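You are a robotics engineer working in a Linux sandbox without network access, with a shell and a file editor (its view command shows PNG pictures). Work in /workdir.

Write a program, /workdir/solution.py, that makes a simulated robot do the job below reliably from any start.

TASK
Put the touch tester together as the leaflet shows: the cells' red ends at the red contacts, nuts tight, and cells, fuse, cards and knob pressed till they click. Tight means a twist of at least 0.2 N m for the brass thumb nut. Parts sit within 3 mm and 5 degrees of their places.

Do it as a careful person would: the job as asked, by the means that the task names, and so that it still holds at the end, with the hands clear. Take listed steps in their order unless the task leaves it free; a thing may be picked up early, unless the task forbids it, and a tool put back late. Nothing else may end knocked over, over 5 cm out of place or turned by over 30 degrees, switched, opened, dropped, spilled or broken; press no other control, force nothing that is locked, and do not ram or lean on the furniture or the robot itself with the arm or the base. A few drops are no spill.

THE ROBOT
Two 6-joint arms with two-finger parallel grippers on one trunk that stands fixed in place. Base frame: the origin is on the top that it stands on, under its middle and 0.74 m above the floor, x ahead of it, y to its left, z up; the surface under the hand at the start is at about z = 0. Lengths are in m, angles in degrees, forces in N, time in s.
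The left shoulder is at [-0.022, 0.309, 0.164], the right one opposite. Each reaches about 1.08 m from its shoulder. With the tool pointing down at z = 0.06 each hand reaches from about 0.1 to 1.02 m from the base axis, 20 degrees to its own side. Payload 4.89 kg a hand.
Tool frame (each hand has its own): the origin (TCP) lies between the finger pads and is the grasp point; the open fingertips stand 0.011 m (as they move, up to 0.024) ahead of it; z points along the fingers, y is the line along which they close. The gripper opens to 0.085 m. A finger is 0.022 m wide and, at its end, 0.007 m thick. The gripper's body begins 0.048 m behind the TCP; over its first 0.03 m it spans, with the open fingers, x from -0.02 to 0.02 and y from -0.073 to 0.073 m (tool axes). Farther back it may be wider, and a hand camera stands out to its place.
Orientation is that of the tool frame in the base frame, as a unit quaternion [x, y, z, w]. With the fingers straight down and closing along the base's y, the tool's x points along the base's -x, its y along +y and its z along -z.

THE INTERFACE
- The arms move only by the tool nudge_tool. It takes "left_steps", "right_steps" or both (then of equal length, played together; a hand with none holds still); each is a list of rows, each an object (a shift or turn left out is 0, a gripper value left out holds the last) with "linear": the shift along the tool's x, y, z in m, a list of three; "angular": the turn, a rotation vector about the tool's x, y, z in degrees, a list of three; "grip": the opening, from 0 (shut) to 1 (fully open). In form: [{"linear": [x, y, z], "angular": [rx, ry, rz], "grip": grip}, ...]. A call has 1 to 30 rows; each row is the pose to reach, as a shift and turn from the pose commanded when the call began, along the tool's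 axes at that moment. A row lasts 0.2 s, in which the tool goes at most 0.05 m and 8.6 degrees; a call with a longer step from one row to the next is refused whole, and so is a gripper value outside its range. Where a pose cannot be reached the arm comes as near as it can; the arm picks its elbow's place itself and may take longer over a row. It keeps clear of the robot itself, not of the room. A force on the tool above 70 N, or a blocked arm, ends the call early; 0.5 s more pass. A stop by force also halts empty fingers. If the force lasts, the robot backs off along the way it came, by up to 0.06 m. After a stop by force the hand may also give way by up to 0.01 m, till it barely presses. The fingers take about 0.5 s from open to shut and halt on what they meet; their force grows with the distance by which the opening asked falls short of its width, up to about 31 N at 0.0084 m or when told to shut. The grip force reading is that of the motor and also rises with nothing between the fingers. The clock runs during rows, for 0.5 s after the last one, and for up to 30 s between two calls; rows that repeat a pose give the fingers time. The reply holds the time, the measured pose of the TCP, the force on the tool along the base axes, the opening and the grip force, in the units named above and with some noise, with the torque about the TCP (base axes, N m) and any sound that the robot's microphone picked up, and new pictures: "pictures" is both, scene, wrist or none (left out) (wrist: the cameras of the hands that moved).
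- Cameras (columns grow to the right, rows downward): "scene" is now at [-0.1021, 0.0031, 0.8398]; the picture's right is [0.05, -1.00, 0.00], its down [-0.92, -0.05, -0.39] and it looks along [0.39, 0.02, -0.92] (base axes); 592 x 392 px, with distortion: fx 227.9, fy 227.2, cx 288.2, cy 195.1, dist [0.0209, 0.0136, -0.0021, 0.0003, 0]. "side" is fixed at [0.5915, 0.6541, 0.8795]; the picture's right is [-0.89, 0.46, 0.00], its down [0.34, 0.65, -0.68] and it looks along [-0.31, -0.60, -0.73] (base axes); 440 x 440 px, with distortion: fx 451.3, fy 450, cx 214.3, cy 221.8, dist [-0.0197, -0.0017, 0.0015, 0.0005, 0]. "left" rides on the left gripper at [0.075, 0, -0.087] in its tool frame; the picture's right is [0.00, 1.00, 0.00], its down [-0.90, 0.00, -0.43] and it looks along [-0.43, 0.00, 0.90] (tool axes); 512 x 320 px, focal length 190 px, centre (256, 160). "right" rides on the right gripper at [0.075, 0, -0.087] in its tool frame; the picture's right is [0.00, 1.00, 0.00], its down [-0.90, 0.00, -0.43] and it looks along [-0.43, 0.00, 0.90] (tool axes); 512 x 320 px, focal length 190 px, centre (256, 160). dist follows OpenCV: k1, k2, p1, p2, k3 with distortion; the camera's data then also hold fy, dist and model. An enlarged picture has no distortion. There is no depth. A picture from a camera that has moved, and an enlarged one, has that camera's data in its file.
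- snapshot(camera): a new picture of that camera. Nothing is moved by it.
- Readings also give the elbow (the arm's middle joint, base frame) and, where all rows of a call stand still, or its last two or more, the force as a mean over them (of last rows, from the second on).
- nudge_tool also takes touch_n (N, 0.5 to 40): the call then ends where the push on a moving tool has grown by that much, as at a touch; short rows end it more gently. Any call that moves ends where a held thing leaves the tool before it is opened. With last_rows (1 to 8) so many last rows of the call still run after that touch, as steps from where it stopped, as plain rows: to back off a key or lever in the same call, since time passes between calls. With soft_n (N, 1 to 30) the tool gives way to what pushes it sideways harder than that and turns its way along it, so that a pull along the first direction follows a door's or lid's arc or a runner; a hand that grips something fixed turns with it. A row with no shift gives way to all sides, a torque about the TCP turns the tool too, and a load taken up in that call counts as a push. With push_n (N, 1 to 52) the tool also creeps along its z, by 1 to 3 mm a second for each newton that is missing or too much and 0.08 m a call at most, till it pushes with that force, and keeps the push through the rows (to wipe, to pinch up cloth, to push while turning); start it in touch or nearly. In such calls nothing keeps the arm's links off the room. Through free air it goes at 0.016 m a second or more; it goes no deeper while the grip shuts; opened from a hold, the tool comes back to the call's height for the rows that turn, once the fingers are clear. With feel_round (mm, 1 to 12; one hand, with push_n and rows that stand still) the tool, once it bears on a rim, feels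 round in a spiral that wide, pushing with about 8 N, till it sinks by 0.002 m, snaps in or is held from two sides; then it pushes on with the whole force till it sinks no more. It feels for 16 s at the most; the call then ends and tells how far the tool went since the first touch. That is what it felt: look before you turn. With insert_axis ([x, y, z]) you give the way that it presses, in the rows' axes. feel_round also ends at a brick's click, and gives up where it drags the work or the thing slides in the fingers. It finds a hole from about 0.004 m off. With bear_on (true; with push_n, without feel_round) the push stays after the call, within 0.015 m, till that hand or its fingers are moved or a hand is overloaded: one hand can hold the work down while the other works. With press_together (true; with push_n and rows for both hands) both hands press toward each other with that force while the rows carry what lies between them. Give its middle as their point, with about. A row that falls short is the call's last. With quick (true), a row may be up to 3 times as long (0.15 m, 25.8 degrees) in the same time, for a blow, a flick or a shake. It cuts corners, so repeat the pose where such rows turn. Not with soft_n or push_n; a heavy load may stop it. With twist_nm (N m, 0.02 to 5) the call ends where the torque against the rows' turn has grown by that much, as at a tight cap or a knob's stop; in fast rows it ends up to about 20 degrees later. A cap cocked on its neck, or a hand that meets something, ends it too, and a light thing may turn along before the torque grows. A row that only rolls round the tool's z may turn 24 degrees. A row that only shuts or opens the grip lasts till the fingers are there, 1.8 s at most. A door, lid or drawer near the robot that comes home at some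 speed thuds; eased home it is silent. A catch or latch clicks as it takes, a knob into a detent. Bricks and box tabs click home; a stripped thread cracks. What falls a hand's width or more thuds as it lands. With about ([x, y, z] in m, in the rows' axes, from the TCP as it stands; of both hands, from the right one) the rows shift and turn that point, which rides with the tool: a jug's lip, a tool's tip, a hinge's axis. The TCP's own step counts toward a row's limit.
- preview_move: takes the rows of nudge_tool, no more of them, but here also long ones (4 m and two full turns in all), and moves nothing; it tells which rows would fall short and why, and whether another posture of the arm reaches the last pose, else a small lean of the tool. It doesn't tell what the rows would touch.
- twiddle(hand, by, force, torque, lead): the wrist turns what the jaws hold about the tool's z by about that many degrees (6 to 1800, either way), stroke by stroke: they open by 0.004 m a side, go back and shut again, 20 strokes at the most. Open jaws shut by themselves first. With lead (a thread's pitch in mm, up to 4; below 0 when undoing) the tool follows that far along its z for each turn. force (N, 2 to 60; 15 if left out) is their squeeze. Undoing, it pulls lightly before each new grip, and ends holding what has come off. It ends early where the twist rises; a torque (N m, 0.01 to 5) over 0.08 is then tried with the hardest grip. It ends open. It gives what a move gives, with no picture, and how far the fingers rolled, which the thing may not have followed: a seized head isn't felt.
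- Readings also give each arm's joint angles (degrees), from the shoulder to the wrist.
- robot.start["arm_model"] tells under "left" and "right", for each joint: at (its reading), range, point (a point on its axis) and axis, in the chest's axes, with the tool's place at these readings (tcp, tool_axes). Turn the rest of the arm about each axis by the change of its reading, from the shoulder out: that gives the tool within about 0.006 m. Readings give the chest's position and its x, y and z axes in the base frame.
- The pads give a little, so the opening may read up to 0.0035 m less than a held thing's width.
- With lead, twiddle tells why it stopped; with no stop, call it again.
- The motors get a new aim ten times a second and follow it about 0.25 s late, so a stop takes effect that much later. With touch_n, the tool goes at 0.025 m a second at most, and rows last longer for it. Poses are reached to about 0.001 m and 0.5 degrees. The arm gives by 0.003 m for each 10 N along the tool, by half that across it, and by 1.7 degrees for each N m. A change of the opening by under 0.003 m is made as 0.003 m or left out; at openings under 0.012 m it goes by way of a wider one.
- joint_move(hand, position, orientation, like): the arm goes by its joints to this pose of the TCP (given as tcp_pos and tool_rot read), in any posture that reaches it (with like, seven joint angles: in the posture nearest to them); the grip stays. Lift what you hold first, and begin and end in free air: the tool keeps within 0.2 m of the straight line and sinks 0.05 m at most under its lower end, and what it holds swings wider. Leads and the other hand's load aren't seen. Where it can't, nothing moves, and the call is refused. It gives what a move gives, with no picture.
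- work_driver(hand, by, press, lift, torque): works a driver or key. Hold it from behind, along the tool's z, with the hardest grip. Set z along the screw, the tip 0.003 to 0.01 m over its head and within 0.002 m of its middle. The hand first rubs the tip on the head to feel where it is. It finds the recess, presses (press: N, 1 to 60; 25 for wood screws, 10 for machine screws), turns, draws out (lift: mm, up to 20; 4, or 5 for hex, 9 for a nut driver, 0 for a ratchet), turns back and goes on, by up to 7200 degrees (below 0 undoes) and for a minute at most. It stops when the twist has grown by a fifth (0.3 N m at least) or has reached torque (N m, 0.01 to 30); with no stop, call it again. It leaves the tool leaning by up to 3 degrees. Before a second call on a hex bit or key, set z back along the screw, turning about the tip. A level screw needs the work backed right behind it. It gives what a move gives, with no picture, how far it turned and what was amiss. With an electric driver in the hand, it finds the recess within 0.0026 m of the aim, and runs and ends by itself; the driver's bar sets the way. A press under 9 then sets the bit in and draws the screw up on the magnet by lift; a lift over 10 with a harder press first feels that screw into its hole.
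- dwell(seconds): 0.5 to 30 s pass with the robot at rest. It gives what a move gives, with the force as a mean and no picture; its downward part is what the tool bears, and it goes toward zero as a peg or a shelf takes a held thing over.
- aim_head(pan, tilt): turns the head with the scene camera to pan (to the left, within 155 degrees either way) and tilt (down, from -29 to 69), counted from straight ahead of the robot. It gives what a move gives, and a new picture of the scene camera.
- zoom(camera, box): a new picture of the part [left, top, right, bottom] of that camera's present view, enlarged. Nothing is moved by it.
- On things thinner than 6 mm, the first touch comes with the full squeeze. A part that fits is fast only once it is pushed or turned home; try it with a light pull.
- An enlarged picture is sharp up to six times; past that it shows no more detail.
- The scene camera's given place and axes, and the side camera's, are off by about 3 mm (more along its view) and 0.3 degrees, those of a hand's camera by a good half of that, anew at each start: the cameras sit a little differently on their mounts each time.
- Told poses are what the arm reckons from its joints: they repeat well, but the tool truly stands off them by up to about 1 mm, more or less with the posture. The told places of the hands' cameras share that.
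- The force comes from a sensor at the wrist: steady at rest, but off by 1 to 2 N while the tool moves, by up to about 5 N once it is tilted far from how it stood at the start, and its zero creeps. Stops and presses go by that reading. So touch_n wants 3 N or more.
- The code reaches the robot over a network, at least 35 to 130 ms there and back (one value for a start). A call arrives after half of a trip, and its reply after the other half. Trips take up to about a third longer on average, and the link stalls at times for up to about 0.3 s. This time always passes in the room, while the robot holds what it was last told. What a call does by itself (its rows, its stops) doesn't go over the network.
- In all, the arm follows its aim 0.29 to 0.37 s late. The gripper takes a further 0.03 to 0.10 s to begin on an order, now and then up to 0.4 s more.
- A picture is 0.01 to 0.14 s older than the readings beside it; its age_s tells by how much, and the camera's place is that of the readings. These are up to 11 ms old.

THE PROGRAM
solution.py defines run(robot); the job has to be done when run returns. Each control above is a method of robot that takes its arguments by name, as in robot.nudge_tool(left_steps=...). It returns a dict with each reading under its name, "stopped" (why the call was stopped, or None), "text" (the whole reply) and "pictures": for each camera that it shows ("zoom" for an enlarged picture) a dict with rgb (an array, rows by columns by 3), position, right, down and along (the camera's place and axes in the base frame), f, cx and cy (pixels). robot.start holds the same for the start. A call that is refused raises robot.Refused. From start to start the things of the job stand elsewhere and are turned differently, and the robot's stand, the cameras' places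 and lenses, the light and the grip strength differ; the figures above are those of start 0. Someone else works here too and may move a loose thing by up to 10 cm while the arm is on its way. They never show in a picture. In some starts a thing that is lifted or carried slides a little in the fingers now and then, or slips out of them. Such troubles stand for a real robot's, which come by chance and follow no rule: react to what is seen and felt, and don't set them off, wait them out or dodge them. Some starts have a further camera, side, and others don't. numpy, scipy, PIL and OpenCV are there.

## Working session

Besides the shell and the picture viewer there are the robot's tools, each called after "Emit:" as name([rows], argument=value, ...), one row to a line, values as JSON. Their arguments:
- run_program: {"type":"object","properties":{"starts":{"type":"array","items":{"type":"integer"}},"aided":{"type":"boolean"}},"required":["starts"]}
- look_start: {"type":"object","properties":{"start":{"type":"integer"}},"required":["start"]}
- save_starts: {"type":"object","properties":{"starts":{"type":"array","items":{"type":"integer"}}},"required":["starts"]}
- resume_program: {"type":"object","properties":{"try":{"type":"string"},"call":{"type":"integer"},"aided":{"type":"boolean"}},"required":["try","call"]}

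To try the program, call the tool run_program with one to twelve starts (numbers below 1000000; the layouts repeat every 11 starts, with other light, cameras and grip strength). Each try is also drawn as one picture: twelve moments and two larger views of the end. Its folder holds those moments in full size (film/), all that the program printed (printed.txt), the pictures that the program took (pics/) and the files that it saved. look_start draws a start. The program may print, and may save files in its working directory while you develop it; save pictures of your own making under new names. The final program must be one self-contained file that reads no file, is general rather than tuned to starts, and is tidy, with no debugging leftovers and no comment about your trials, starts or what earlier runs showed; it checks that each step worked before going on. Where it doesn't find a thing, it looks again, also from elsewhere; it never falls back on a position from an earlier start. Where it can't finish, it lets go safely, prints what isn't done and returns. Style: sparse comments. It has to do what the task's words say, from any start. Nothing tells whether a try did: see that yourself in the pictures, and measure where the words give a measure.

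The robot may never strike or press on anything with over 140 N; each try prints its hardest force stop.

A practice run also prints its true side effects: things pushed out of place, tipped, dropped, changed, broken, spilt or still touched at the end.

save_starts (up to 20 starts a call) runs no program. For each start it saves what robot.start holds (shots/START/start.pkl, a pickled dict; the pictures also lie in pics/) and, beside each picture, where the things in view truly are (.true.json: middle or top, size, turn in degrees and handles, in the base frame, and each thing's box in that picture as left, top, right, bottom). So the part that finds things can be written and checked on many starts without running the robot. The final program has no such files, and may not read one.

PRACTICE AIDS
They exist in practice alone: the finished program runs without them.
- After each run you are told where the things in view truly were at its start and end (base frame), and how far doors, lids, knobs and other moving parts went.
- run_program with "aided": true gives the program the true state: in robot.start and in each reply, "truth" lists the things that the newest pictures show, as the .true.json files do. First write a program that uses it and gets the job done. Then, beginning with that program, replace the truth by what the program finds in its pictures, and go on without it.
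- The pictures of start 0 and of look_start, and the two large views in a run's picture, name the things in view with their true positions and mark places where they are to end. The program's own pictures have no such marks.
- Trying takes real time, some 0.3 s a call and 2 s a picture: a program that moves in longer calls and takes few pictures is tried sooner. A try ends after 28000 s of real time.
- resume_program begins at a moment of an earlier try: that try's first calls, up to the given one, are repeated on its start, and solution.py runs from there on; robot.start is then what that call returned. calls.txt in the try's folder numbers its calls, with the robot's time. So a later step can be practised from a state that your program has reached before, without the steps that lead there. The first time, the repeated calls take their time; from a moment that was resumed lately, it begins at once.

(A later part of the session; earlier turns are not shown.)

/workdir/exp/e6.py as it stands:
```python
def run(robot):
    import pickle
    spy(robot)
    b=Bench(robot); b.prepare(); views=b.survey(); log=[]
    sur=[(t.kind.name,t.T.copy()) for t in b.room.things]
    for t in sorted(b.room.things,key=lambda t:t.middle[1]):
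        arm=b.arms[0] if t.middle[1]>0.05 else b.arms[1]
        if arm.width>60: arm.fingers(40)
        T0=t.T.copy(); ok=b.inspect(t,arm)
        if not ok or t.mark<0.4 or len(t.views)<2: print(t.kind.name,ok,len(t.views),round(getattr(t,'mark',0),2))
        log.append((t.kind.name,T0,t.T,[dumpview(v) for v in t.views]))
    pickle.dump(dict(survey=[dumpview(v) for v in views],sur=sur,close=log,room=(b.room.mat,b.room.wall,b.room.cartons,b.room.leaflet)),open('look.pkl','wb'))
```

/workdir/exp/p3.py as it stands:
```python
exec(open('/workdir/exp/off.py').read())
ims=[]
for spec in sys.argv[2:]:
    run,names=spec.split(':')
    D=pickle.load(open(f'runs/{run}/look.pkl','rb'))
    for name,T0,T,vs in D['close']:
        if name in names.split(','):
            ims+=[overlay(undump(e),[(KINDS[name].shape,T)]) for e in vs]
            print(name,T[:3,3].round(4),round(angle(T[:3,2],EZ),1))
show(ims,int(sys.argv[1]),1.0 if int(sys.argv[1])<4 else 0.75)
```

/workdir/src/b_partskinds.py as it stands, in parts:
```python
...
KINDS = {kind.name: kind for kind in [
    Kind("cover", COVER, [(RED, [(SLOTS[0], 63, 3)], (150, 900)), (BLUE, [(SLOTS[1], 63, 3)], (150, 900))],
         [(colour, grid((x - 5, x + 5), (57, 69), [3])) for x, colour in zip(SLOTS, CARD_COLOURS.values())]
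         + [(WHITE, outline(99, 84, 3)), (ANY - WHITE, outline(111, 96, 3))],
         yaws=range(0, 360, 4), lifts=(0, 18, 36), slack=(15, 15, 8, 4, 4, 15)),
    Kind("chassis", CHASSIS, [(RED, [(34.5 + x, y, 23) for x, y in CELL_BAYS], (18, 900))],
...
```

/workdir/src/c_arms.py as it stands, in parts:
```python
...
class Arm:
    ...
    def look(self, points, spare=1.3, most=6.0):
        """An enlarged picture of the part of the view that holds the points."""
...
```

View /workdir/v/m.png

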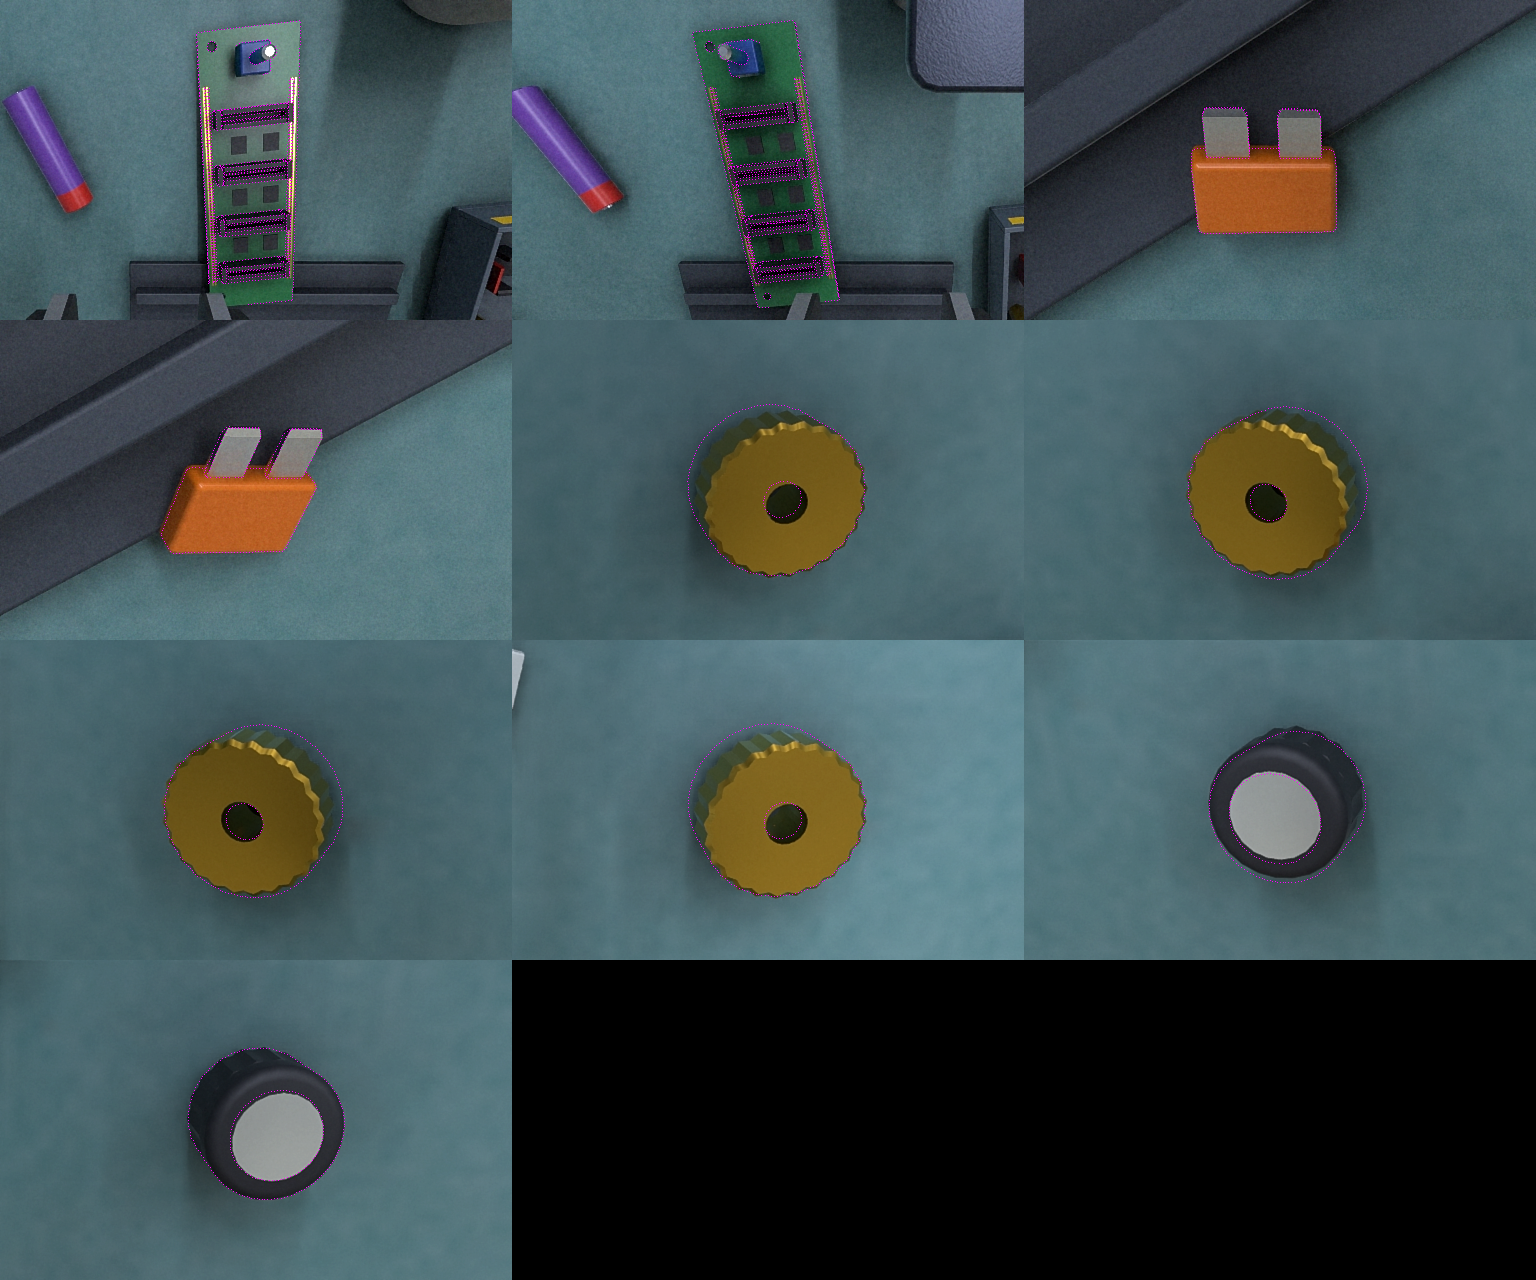

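Emit:
run_program(starts=[11,12,13,25,15,16,17,19,20,21], aided=true)

```text
start 11: the program ran to its end; ended at 156 s after 164 calls; force stops 0; side effects: none; picture: runs/012_start11/film.png
truly, at the start (base frame, m): touch tester chassis middle [0.29, -0.072, 0.026], turned 2.0 degrees; main board middle [0.388, -0.285, 0.018], turned 83.0 degrees; tester cover middle [0.19, 0.16, 0.014], turned -80.0 degrees; cell middle [0.349, -0.478, 0.009], turned 29.0 degrees; cell middle [0.434, -0.414, 0.009], turned 166.0 degrees; fuse middle [0.158, -0.266, 0.01], turned -22.0 degrees; brass thumb nut middle [0.171, 0.34, 0.007], turned 112.0 degrees; brass thumb nut middle [0.262, 0.338, 0.007], turned 140.0 degrees; round knob middle [0.218, 0.45, 0.008], turned -176.0 degrees; red model card middle [0.308, -0.242, 0.026], turned -90.0 degrees; blue model card middle [0.308, -0.338, 0.026], turned -90.0 degrees; yellow model card middle [0.308, -0.306, 0.026], turned -90.0 degrees; white model card middle [0.308, -0.211, 0.026], turned -90.0 degrees; tester leaflet middle [0.583, -0.031, 0.133], turned -81.0 degrees; sealed cragfil carton middle [0.623, -0.61, 0.052], turned -88.0 degrees; sealed cragfil carton middle [0.617, -0.485, 0.052], turned -92.0 degrees
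truly, at the end (base frame, m): touch tester chassis middle [0.29, -0.072, 0.026], turned 2.0 degrees; main board middle [0.388, -0.285, 0.018], turned 83.0 degrees; tester cover middle [0.19, 0.16, 0.014], turned -80.0 degrees; cell middle [0.349, -0.478, 0.009], turned 29.0 degrees; cell middle [0.434, -0.414, 0.009], turned 166.0 degrees; fuse middle [0.158, -0.266, 0.01], turned -22.0 degrees; brass thumb nut middle [0.171, 0.34, 0.007], turned 112.0 degrees; brass thumb nut middle [0.262, 0.338, 0.007], turned 140.0 degrees; round knob middle [0.218, 0.45, 0.008], turned -176.0 degrees; red model card middle [0.308, -0.242, 0.026], turned -90.0 degrees; blue model card middle [0.308, -0.338, 0.026], turned -90.0 degrees; yellow model card middle [0.308, -0.306, 0.026], turned -90.0 degrees; white model card middle [0.308, -0.211, 0.026], turned -90.0 degrees; sealed ampelvo carton middle [0.615, 0.515, 0.051], turned -90.0 degrees; sealed ampelvo carton middle [0.619, 0.39, 0.051], turned -88.0 degrees; sealed cragfil carton middle [0.617, -0.485, 0.052], turned -92.0 degrees
nut True 2 0.36
nut True 2 0.37

start 12: the program ran to its end; ended at 160 s after 166 calls; force stops 0; side effects: none; picture: runs/012_start12/film.png
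truly, at the start (base frame, m): touch tester chassis middle [0.218, 0.006, 0.026], turned -18.0 degrees; main board middle [0.04, -0.215, 0.028], turned -3.0 degrees; tester cover middle [0.219, 0.249, 0.014], turned -88.0 degrees; cell middle [0.288, -0.458, 0.009], turned -126.0 degrees; cell middle [0.345, -0.406, 0.009], turned 40.0 degrees; fuse middle [0.362, -0.248, 0.003], turned 127.0 degrees; brass thumb nut middle [0.289, 0.418, 0.007], turned -91.0 degrees; brass thumb nut middle [0.24, 0.515, 0.007], turned -4.0 degrees; round knob middle [0.349, 0.426, 0.008], turned -157.0 degrees; red model card middle [0.247, -0.183, 0.026], turned -87.0 degrees; blue model card middle [0.252, -0.279, 0.026], turned -87.0 degrees; yellow model card middle [0.25, -0.247, 0.026], turned -87.0 degrees; white model card middle [0.246, -0.152, 0.026], turned -87.0 degrees; tester leaflet middle [0.514, 0.011, 0.133], turned -104.0 degrees; sealed cragfil carton middle [0.567, -0.435, 0.052], turned -93.0 degrees; sealed cragfil carton middle [0.573, -0.56, 0.052], turned -88.0 degrees
truly, at the end (base frame, m): touch tester chassis middle [0.218, 0.006, 0.026], turned -18.0 degrees; main board middle [0.04, -0.215, 0.028], turned -3.0 degrees; tester cover middle [0.219, 0.249, 0.014], turned -88.0 degrees; cell middle [0.288, -0.458, 0.009], turned -126.0 degrees; cell middle [0.345, -0.406, 0.009], turned 40.0 degrees; fuse middle [0.362, -0.248, 0.003], turned 127.0 degrees; brass thumb nut middle [0.289, 0.418, 0.007], turned -91.0 degrees; brass thumb nut middle [0.24, 0.515, 0.007], turned -4.0 degrees; round knob middle [0.349, 0.426, 0.008], turned -157.0 degrees; red model card middle [0.247, -0.183, 0.026], turned -87.0 degrees; blue model card middle [0.252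, -0.279, 0.026], turned -87.0 degrees; yellow model card middle [0.25, -0.247, 0.026], turned -87.0 degrees; white model card middle [0.246, -0.152, 0.026], turned -87.0 degrees; sealed ampelvo carton middle [0.565, 0.565, 0.051], turned -90.0 degrees; sealed ampelvo carton middle [0.569, 0.44, 0.051], turned -88.0 degrees; sealed cragfil carton middle [0.573, -0.56, 0.052], turned -88.0 degrees
preview: right hand would fall short: row 2 (row 2: the arm would meet the robot's body; short by 0.006 m and 0.0 degrees; no clear posture reaches the last pose from here; it does with the tool turned by [0.0
preview: right hand would fall short: row 2 (row 2: the arm would meet the robot's body; short by 0.006 m and 0.0 degrees; no clear posture reaches the last pose from here; it does with the tool turned by [0.0
board True 2 0.38
nut True 2 0.3
nut True 2 0.32

start 13: the program ran to its end; ended at 166 s after 165 calls; force stops 0; side effects: none; picture: runs/012_start13/film.png
truly, at the start (base frame, m): touch tester chassis middle [0.308, 0.058, 0.026], turned -82.0 degrees; main board middle [0.083, -0.174, 0.026], turned -84.0 degrees; tester cover middle [0.309, 0.31, 0.014], turned -7.0 degrees; cell middle [0.16, -0.343, 0.009], turned 65.0 degrees; cell middle [0.254, -0.208, 0.009], turned 116.0 degrees; fuse middle [0.293, -0.132, 0.003], turned -85.0 degrees; brass thumb nut middle [0.355, 0.555, 0.007], turned 74.0 degrees; brass thumb nut middle [0.376, 0.473, 0.007], turned 126.0 degrees; round knob middle [0.199, 0.441, 0.008], turned -107.0 degrees; red model card middle [0.387, -0.147, 0.026], turned -82.0 degrees; blue model card middle [0.401, -0.242, 0.026], turned -82.0 degrees; yellow model card middle [0.396, -0.21, 0.026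], turned -82.0 degrees; white model card middle [0.382, -0.116, 0.026], turned -82.0 degrees; sealed ampelvo carton middle [0.611, 0.36, 0.051], turned -92.0 degrees; sealed cragfil carton middle [0.621, -0.255, 0.052], turned -89.0 degrees; tester leaflet middle [0.559, 0.029, 0.133], turned -94.0 degrees
truly, at the end (base frame, m): touch tester chassis middle [0.308, 0.058, 0.026], turned -82.0 degrees; main board middle [0.083, -0.174, 0.026], turned -84.0 degrees; tester cover middle [0.309, 0.31, 0.014], turned -7.0 degrees; cell middle [0.16, -0.343, 0.009], turned 65.0 degrees; cell middle [0.254, -0.208, 0.009], turned 116.0 degrees; fuse middle [0.293, -0.132, 0.003], turned -85.0 degrees; brass thumb nut middle [0.355, 0.555, 0.007], turned 74.0 degrees; brass thumb nut middle [0.376, 0.473, 0.007], turned 126.0 degrees; round knob middle [0.199, 0.441, 0.008], turned -107.0 degrees; red model card middle [0.387, -0.147, 0.026], turned -82.0 degrees; blue model card middle [0.401, -0.242, 0.026], turned -82.0 degrees; yellow model card middle [0.396, -0.21, 0.026], turned -82.0 degrees; white model card middle [0.382, -0.116, 0.026], turned -82.0 degrees; sealed ampelvo carton middle [0.615, 0.615, 0.051], turned -90.0 degrees; sealed ampelvo carton middle [0.619, 0.49, 0.051], turned -88.0 degrees; sealed ampelvo carton middle [0.611, 0.36, 0.051], turned -92.0 degrees
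yellow card True 2 0.31
board True 2 0.34
white card True 2 0.37
nut True 2 0.34
nut True 2 0.39

start 25: the program ran to its end; ended at 160 s after 164 calls; force stops 0; side effects: none; picture: runs/012_start25/film.png
truly, at the start (base frame, m): touch tester chassis middle [0.3, 0.01, 0.026], turned -91.0 degrees; main board middle [0.111, -0.165, 0.018], turned -88.0 degrees; tester cover middle [0.329, 0.267, 0.014], turned -13.0 degrees; cell middle [0.189, -0.377, 0.009], turned 67.0 degrees; cell middle [0.323, -0.445, 0.011], turned -66.0 degrees; fuse middle [0.434, -0.132, 0.003], turned 59.0 degrees; brass thumb nut middle [0.062, 0.19, 0.007], turned 105.0 degrees; brass thumb nut middle [0.22, 0.449, 0.007], turned 23.0 degrees; round knob middle [0.116, 0.317, 0.008], turned 15.0 degrees; red model card middle [0.322, -0.204, 0.026], turned -88.0 degrees; blue model card middle [0.326, -0.3, 0.026], turned -88.0 degrees; yellow model card middle [0.324, -0.268, 0.026], turned -88.0 degrees; white model card middle [0.32, -0.173, 0.026], turned -88.0 degrees; tester leaflet middle [0.574, -0.006, 0.133], turned -89.0 degrees; sealed cragfil carton middle [0.617, -0.435, 0.052], turned -92.0 degrees; sealed cragfil carton middle [0.623, -0.56, 0.052], turned -88.0 degrees
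truly, at the end (base frame, m): touch tester chassis middle [0.3, 0.01, 0.026], turned -91.0 degrees; main board middle [0.111, -0.165, 0.018], turned -88.0 degrees; tester cover middle [0.329, 0.267, 0.014], turned -13.0 degrees; cell middle [0.189, -0.377, 0.009], turned 67.0 degrees; cell middle [0.323, -0.445, 0.011], turned -66.0 degrees; fuse middle [0.434, -0.132, 0.003], turned 59.0 degrees; brass thumb nut middle [0.062, 0.19, 0.007], turned 105.0 degrees; brass thumb nut middle [0.22, 0.449, 0.007], turned 23.0 degrees; round knob middle [0.116, 0.317, 0.008], turned 15.0 degrees; red model card middle [0.322, -0.204, 0.026], turned -88.0 degrees; blue model card middle [0.326, -0.3, 0.026], turned -88.0 degrees; yellow model card middle [0.324, -0.268, 0.026], turned -88.0 degrees; white model card middle [0.32, -0.173, 0.026], turned -88.0 degrees; sealed ampelvo carton middle [0.619, 0.44, 0.051], turned -88.0 degrees; sealed ampelvo carton middle [0.615, 0.565, 0.051], turned -90.0 degrees; sealed ampelvo carton middle [0.611, 0.31, 0.051], turned -91.0 degrees
nut True 2 0.37

start 15: the program ran to its end; ended at 174 s after 164 calls; force stops 0; side effects: none; picture: runs/012_start15/film.png
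truly, at the start (base frame, m): touch tester chassis middle [0.306, -0.057, 0.026], turned 178.0 degrees; main board middle [0.068, -0.134, 0.028], turned -146.0 degrees; tester cover middle [0.199, 0.223, 0.014], turned -171.0 degrees; cell middle [0.303, -0.42, 0.013], turned -3.0 degrees; cell middle [0.402, -0.4, 0.009], turned 12.0 degrees; fuse middle [0.357, -0.266, 0.003], turned -152.0 degrees; brass thumb nut middle [0.194, 0.394, 0.007], turned -33.0 degrees; brass thumb nut middle [0.319, 0.423, 0.007], turned -95.0 degrees; round knob middle [0.403, 0.342, 0.008], turned 100.0 degrees; red model card middle [0.3, -0.245, 0.026], turned -94.0 degrees; blue model card middle [0.294, -0.34, 0.026], turned -94.0 degrees; yellow model card middle [0.296, -0.309, 0.026], turned -94.0 degrees; white model card middle [0.302, -0.214, 0.026], turned -94.0 degrees; sealed cragfil carton middle [0.621, -0.355, 0.052], turned -89.0 degrees; sealed cragfil carton middle [0.617, -0.485, 0.052], turned -93.0 degrees; tester leaflet middle [0.592, -0.062, 0.133], turned -84.0 degrees
truly, at the end (base frame, m): touch tester chassis middle [0.306, -0.057, 0.026], turned 178.0 degrees; main board middle [0.068, -0.134, 0.028], turned -146.0 degrees; tester cover middle [0.199, 0.223, 0.014], turned -171.0 degrees; cell middle [0.303, -0.42, 0.013], turned -3.0 degrees; cell middle [0.402, -0.4, 0.009], turned 12.0 degrees; fuse middle [0.357, -0.266, 0.003], turned -152.0 degrees; brass thumb nut middle [0.194, 0.394, 0.007], turned -33.0 degrees; brass thumb nut middle [0.319, 0.423, 0.007], turned -95.0 degrees; round knob middle [0.403, 0.342, 0.008], turned 100.0 degrees; red model card middle [0.3, -0.245, 0.026], turned -94.0 degrees; blue model card middle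 [0.294, -0.34, 0.026], turned -94.0 degrees; yellow model card middle [0.296, -0.309, 0.026], turned -94.0 degrees; white model card middle [0.302, -0.214, 0.026], turned -94.0 degrees; sealed ampelvo carton middle [0.619, 0.39, 0.051], turned -88.0 degrees; sealed ampelvo carton middle [0.615, 0.515, 0.051], turned -90.0 degrees; sealed ampelvo carton middle [0.611, 0.26, 0.051], turned -92.0 degrees
board True 2 0.39
nut True 2 0.27
nut True 2 0.35

start 16: the program ran to its end; ended at 167 s after 164 calls; force stops 0; side effects: none; picture: runs/012_start16/film.png
truly, at the start (base frame, m): touch tester chassis middle [0.175, -0.152, 0.026], turned -168.0 degrees; main board middle [0.199, -0.512, 0.031], turned 4.0 degrees; tester cover middle [0.244, 0.132, 0.014], turned -102.0 degrees; cell middle [0.231, -0.612, 0.009], turned 132.0 degrees; cell middle [0.336, -0.578, 0.009], turned 18.0 degrees; fuse middle [0.347, -0.464, 0.003], turned -13.0 degrees; brass thumb nut middle [0.071, 0.237, 0.007], turned 60.0 degrees; brass thumb nut middle [0.32, 0.313, 0.007], turned 165.0 degrees; round knob middle [0.383, 0.223, 0.008], turned 109.0 degrees; red model card middle [0.362, -0.235, 0.026], turned -88.0 degrees; blue model card middle [0.365, -0.331, 0.026], turned -88.0 degrees; yellow model card middle [0.364, -0.299, 0.026], turned -88.0 degrees; white model card middle [0.36, -0.204, 0.026], turned -88.0 degrees; tester leaflet middle [0.531, -0.146, 0.133], turned -88.0 degrees; sealed cragfil carton middle [0.621, -0.455, 0.052], turned -89.0 degrees; sealed cragfil carton middle [0.617, -0.585, 0.052], turned -92.0 degrees
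truly, at the end (base frame, m): touch tester chassis middle [0.175, -0.152, 0.026], turned -168.0 degrees; main board middle [0.199, -0.512, 0.031], turned 4.0 degrees; tester cover middle [0.244, 0.132, 0.014], turned -102.0 degrees; cell middle [0.231, -0.612, 0.009], turned 132.0 degrees; cell middle [0.336, -0.578, 0.009], turned 18.0 degrees; fuse middle [0.347, -0.464, 0.003], turned -13.0 degrees; brass thumb nut middle [0.071, 0.237, 0.007], turned 60.0 degrees; brass thumb nut middle [0.32, 0.313, 0.007], turned 165.0 degrees; round knob middle [0.383, 0.223, 0.008], turned 109.0 degrees; red model card middle [0.362, -0.235, 0.026], turned -88.0 degrees; blue model card middle [0.365, -0.331, 0.026], turned -88.0 degrees; yellow model card middle [0.364, -0.299, 0.026], turned -88.0 degrees; white model card middle [0.36, -0.204, 0.026], turned -88.0 degrees; sealed ampelvo carton middle [0.619, 0.29, 0.051], turned -88.0 degrees; sealed ampelvo carton middle [0.615, 0.415, 0.051], turned -90.0 degrees; sealed ampelvo carton middle [0.611, 0.16, 0.051], turned -91.0 degrees
nut True 2 0.39
nut True 2 0.36

start 17: the program ran to its end; ended at 168 s after 164 calls; force stops 0; side effects: none; picture: runs/012_start17/film.png
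truly, at the start (base frame, m): touch tester chassis middle [0.296, -0.053, 0.026], turned -100.0 degrees; main board middle [0.087, -0.216, 0.031], turned -170.0 degrees; tester cover middle [0.329, 0.231, 0.014], turned 90.0 degrees; cell middle [0.355, -0.543, 0.009], turned -104.0 degrees; cell middle [0.428, -0.395, 0.009], turned 78.0 degrees; fuse middle [0.385, -0.245, 0.003], turned 77.0 degrees; brass thumb nut middle [0.096, 0.298, 0.007], turned 39.0 degrees; brass thumb nut middle [0.173, 0.187, 0.007], turned -100.0 degrees; round knob middle [0.192, 0.453, 0.008], turned 48.0 degrees; red model card middle [0.308, -0.242, 0.026], turned -90.0 degrees; blue model card middle [0.308, -0.338, 0.026], turned -90.0 degrees; yellow model card middle [0.308, -0.306, 0.026], turned -90.0 degrees; white model card middle [0.308, -0.211, 0.026], turned -90.0 degrees; tester leaflet middle [0.588, -0.051, 0.133], turned -87.0 degrees; sealed cragfil carton middle [0.617, -0.485, 0.052], turned -92.0 degrees; sealed cragfil carton middle [0.623, -0.61, 0.052], turned -88.0 degrees
truly, at the end (base frame, m): touch tester chassis middle [0.296, -0.053, 0.026], turned -100.0 degrees; main board middle [0.087, -0.216, 0.031], turned -170.0 degrees; tester cover middle [0.329, 0.231, 0.014], turned 90.0 degrees; cell middle [0.355, -0.543, 0.009], turned -104.0 degrees; cell middle [0.428, -0.395, 0.009], turned 78.0 degrees; fuse middle [0.385, -0.245, 0.003], turned 77.0 degrees; brass thumb nut middle [0.096, 0.298, 0.007], turned 39.0 degrees; brass thumb nut middle [0.173, 0.187, 0.007], turned -100.0 degrees; round knob middle [0.192, 0.453, 0.008], turned 48.0 degrees; red model card middle [0.308, -0.242, 0.026], turned -90.0 degrees; blue model card middle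 [0.308, -0.338, 0.026], turned -90.0 degrees; yellow model card middle [0.308, -0.306, 0.026], turned -90.0 degrees; white model card middle [0.308, -0.211, 0.026], turned -90.0 degrees; sealed cragfil carton middle [0.617, -0.485, 0.052], turned -92.0 degrees; sealed ampelvo carton middle [0.615, 0.515, 0.051], turned -90.0 degrees; sealed cragfil carton middle [0.623, -0.61, 0.052], turned -88.0 degrees
red card True 2 0.22
nut True 2 0.33
nut True 2 0.28

start 19: the program ran to its end; ended at 159 s after 168 calls; force stops 0; side effects: none; picture: runs/012_start19/film.png
truly, at the start (base frame, m): touch tester chassis middle [0.229, 0.039, 0.026], turned -10.0 degrees; main board middle [0.096, -0.174, 0.02], turned 118.0 degrees; tester cover middle [0.234, 0.28, 0.014], turned -94.0 degrees; cell middle [0.401, -0.417, 0.009], turned -133.0 degrees; cell middle [0.416, -0.243, 0.009], turned 23.0 degrees; fuse middle [0.383, -0.155, 0.003], turned -159.0 degrees; brass thumb nut middle [0.01, 0.276, 0.007], turned 50.0 degrees; brass thumb nut middle [0.243, 0.55, 0.007], turned -168.0 degrees; round knob middle [0.161, 0.482, 0.008], turned 78.0 degrees; red model card middle [0.308, -0.142, 0.026], turned -90.0 degrees; blue model card middle [0.308, -0.238, 0.026], turned -90.0 degrees; yellow model card middle [0.308, -0.206, 0.026], turned -90.0 degrees; white model card middle [0.308, -0.111, 0.026], turned -90.0 degrees; tester leaflet middle [0.56, 0.04, 0.133], turned -78.0 degrees; sealed cragfil carton middle [0.621, -0.255, 0.052], turned -89.0 degrees; sealed cragfil carton middle [0.617, -0.385, 0.052], turned -92.0 degrees
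truly, at the end (base frame, m): touch tester chassis middle [0.229, 0.039, 0.026], turned -10.0 degrees; main board middle [0.096, -0.174, 0.02], turned 118.0 degrees; tester cover middle [0.234, 0.28, 0.014], turned -94.0 degrees; cell middle [0.401, -0.417, 0.009], turned -133.0 degrees; cell middle [0.416, -0.243, 0.009], turned 23.0 degrees; fuse middle [0.457, -0.194, 0.003], turned -160.0 degrees; brass thumb nut middle [0.01, 0.276, 0.007], turned 50.0 degrees; brass thumb nut middle [0.243, 0.55, 0.007], turned -168.0 degrees; round knob middle [0.161, 0.482, 0.008], turned 78.0 degrees; red model card middle [0.308, -0.142, 0.026], turned -90.0 degrees; blue model card middle [0.308, -0.238, 0.026], turned -90.0 degrees; yellow model card middle [0.308, -0.206, 0.026], turned -90.0 degrees; white model card middle [0.308, -0.111, 0.026], turned -90.0 degrees; sealed ampelvo carton middle [0.615, 0.615, 0.051], turned -90.0 degrees; sealed cragfil carton middle [0.623, -0.51, 0.052], turned -88.0 degrees; sealed ampelvo carton middle [0.619, 0.49, 0.051], turned -88.0 degrees
blue card True 2 0.16
fuse True 2 0.18
nut True 2 0.29
preview: left hand would fall short: row 12 (row 12: the arm would meet the robot's body; short by 0.007 m and 0.0 degrees; no clear posture reaches the last pose from here; it does with the tool turned by [-3
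preview: left hand would fall short: row 13 (row 13: the arm would meet the robot's body; short by 0.007 m and 0.0 degrees; no clear posture reaches the last pose from here; it does with the tool turned by [-3
preview: left hand would fall short: row 5, 6 (row 5: the arm would meet the robot's body; short by 0.012 m and 6.0 degrees; no clear posture reaches the last pose from here; it does with the tool turned by [-
preview: left hand would fall short: row 8 (row 8: the arm would meet the robot's body; short by 0.007 m and 0.0 degrees; no clear posture reaches the last pose from here; it does with the tool turned by [-3.0
nut True 2 0.35

start 20: the program ran to its end; ended at 156 s after 158 calls; force stops 0; side effects: none; picture: runs/012_start20/film.png
truly, at the start (base frame, m): touch tester chassis middle [0.257, 0.155, 0.026], turned 81.0 degrees; main board middle [0.142, -0.101, 0.026], turned -10.0 degrees; tester cover middle [0.247, 0.406, 0.014], turned -96.0 degrees; cell middle [0.126, -0.243, 0.013], turned -18.0 degrees; cell middle [0.47, -0.149, 0.009], turned 165.0 degrees; fuse middle [0.378, -0.039, 0.003], turned 79.0 degrees; brass thumb nut middle [0.217, 0.6, 0.007], turned -49.0 degrees; brass thumb nut middle [0.465, 0.462, 0.007], turned -16.0 degrees; round knob middle [0.323, 0.587, 0.008], turned -56.0 degrees; red model card middle [0.308, -0.038, 0.026], turned -84.0 degrees; blue model card middle [0.318, -0.134, 0.026], turned -84.0 degrees; yellow model card middle [0.315, -0.102, 0.026], turned -84.0 degrees; white model card middle [0.305, -0.007, 0.026], turned -84.0 degrees; tester leaflet middle [0.559, 0.165, 0.133], turned -94.0 degrees; sealed ampelvo carton middle [0.611, 0.46, 0.051], turned -92.0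 degrees; sealed ampelvo carton middle [0.619, 0.59, 0.051], turned -88.0 degrees
truly, at the end (base frame, m): touch tester chassis middle [0.257, 0.155, 0.026], turned 81.0 degrees; main board middle [0.142, -0.101, 0.026], turned -10.0 degrees; tester cover middle [0.247, 0.406, 0.014], turned -96.0 degrees; cell middle [0.126, -0.243, 0.013], turned -18.0 degrees; cell middle [0.47, -0.149, 0.009], turned 165.0 degrees; fuse middle [0.378, -0.039, 0.003], turned 79.0 degrees; brass thumb nut middle [0.217, 0.6, 0.007], turned -49.0 degrees; brass thumb nut middle [0.465, 0.462, 0.007], turned -16.0 degrees; round knob middle [0.323, 0.587, 0.008], turned -56.0 degrees; red model card middle [0.308, -0.038, 0.026], turned -84.0 degrees; blue model card middle [0.318, -0.134, 0.026], turned -84.0 degrees; yellow model card middle [0.315, -0.102, 0.026], turned -84.0 degrees; white model card middle [0.305, -0.007, 0.026], turned -84.0 degrees; sealed ampelvo carton middle [0.619, 0.59, 0.051], turned -88.0 degrees; sealed ampelvo carton middle [0.611, 0.46, 0.051], turned -92.0 degrees; sealed cragfil carton middle [0.623, -0.41, 0.052], turned -88.0 degrees
blue card True 2 0.23
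yellow card True 2 0.18
board True 2 0.39
nut True 2 0.3
knob True 2 0.38
nut True 2 0.28

start 21: the program ran to its end; ended at 175 s after 166 calls; force stops 0; side effects: none; picture: runs/012_start21/film.png
truly, at the start (base frame, m): touch tester chassis middle [0.295, -0.161, 0.026], turned -94.0 degrees; main board middle [0.069, -0.584, 0.02], turned 84.0 degrees; tester cover middle [0.224, 0.131, 0.014], turned -110.0 degrees; cell middle [0.301, -0.588, 0.009], turned -41.0 degrees; cell middle [0.471, -0.497, 0.009], turned 83.0 degrees; fuse middle [0.386, -0.306, 0.003], turned -26.0 degrees; brass thumb nut middle [0.209, 0.341, 0.007], turned -160.0 degrees; brass thumb nut middle [0.46, 0.211, 0.007], turned -62.0 degrees; round knob middle [0.168, 0.292, 0.008], turned 54.0 degrees; red model card middle [0.304, -0.35, 0.026], turned -91.0 degrees; blue model card middle [0.303, -0.446, 0.026], turned -91.0 degrees; yellow model card middle [0.304, -0.414, 0.026], turned -91.0 degrees; white model card middle [0.304, -0.319, 0.026], turned -91.0 degrees; tester leaflet middle [0.553, -0.156, 0.133], turned -79.0 degrees; sealed cragfil carton middle [0.621, -0.455, 0.052], turned -89.0 degrees; sealed ampelvo carton middle [0.611, 0.16, 0.051], turned -92.0 degrees
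truly, at the end (base frame, m): touch tester chassis middle [0.295, -0.161, 0.026], turned -94.0 degrees; tester cover middle [0.224, 0.131, 0.014], turned -110.0 degrees; cell middle [0.301, -0.588, 0.009], turned -41.0 degrees; cell middle [0.471, -0.497, 0.009], turned 83.0 degrees; fuse middle [0.386, -0.306, 0.003], turned -26.0 degrees; brass thumb nut middle [0.209, 0.341, 0.007], turned -160.0 degrees; brass thumb nut middle [0.46, 0.211, 0.007], turned -62.0 degrees; round knob middle [0.168, 0.292, 0.008], turned 54.0 degrees; red model card middle [0.304, -0.35, 0.026], turned -91.0 degrees; blue model card middle [0.303, -0.446, 0.026], turned -91.0 degrees; yellow model card middle [0.304, -0.414, 0.026], turned -91.0 degrees; white model card middle [0.304, -0.319, 0.026], turned -91.0 degrees; sealed ampelvo carton middle [0.619, 0.29, 0.051], turned -88.0 degrees; sealed ampelvo carton middle [0.615, 0.415, 0.051], turned -90.0 degrees; sealed cragfil carton middle [0.617, -0.585, 0.052], turned -93.0 degrees; sealed cragfil carton middle [0.621, -0.455, 0.052], turned -89.0 degrees
white card True 2 0.24
nut True 2 0.35
nut True 2 0.35
```

```bash
cd /workdir
python exp/p3.py 4 "012_start19:blue card,fuse" "012_start20:yellow card" "012_start17:red card" "012_start21:white card" 012_start11:fuse
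```

```text
blue card [ 0.3066 -0.2365  0.007 ] 3.3
fuse [ 0.374  -0.158   0.0011] 84.7
yellow card [ 0.3129 -0.1054  0.0046] 3.8
red card [ 0.3094 -0.2107  0.0147] 85.6
white card [ 0.3046 -0.3151  0.0066] 1.3
fuse [ 0.1578 -0.266   0.0202] 178.8
```

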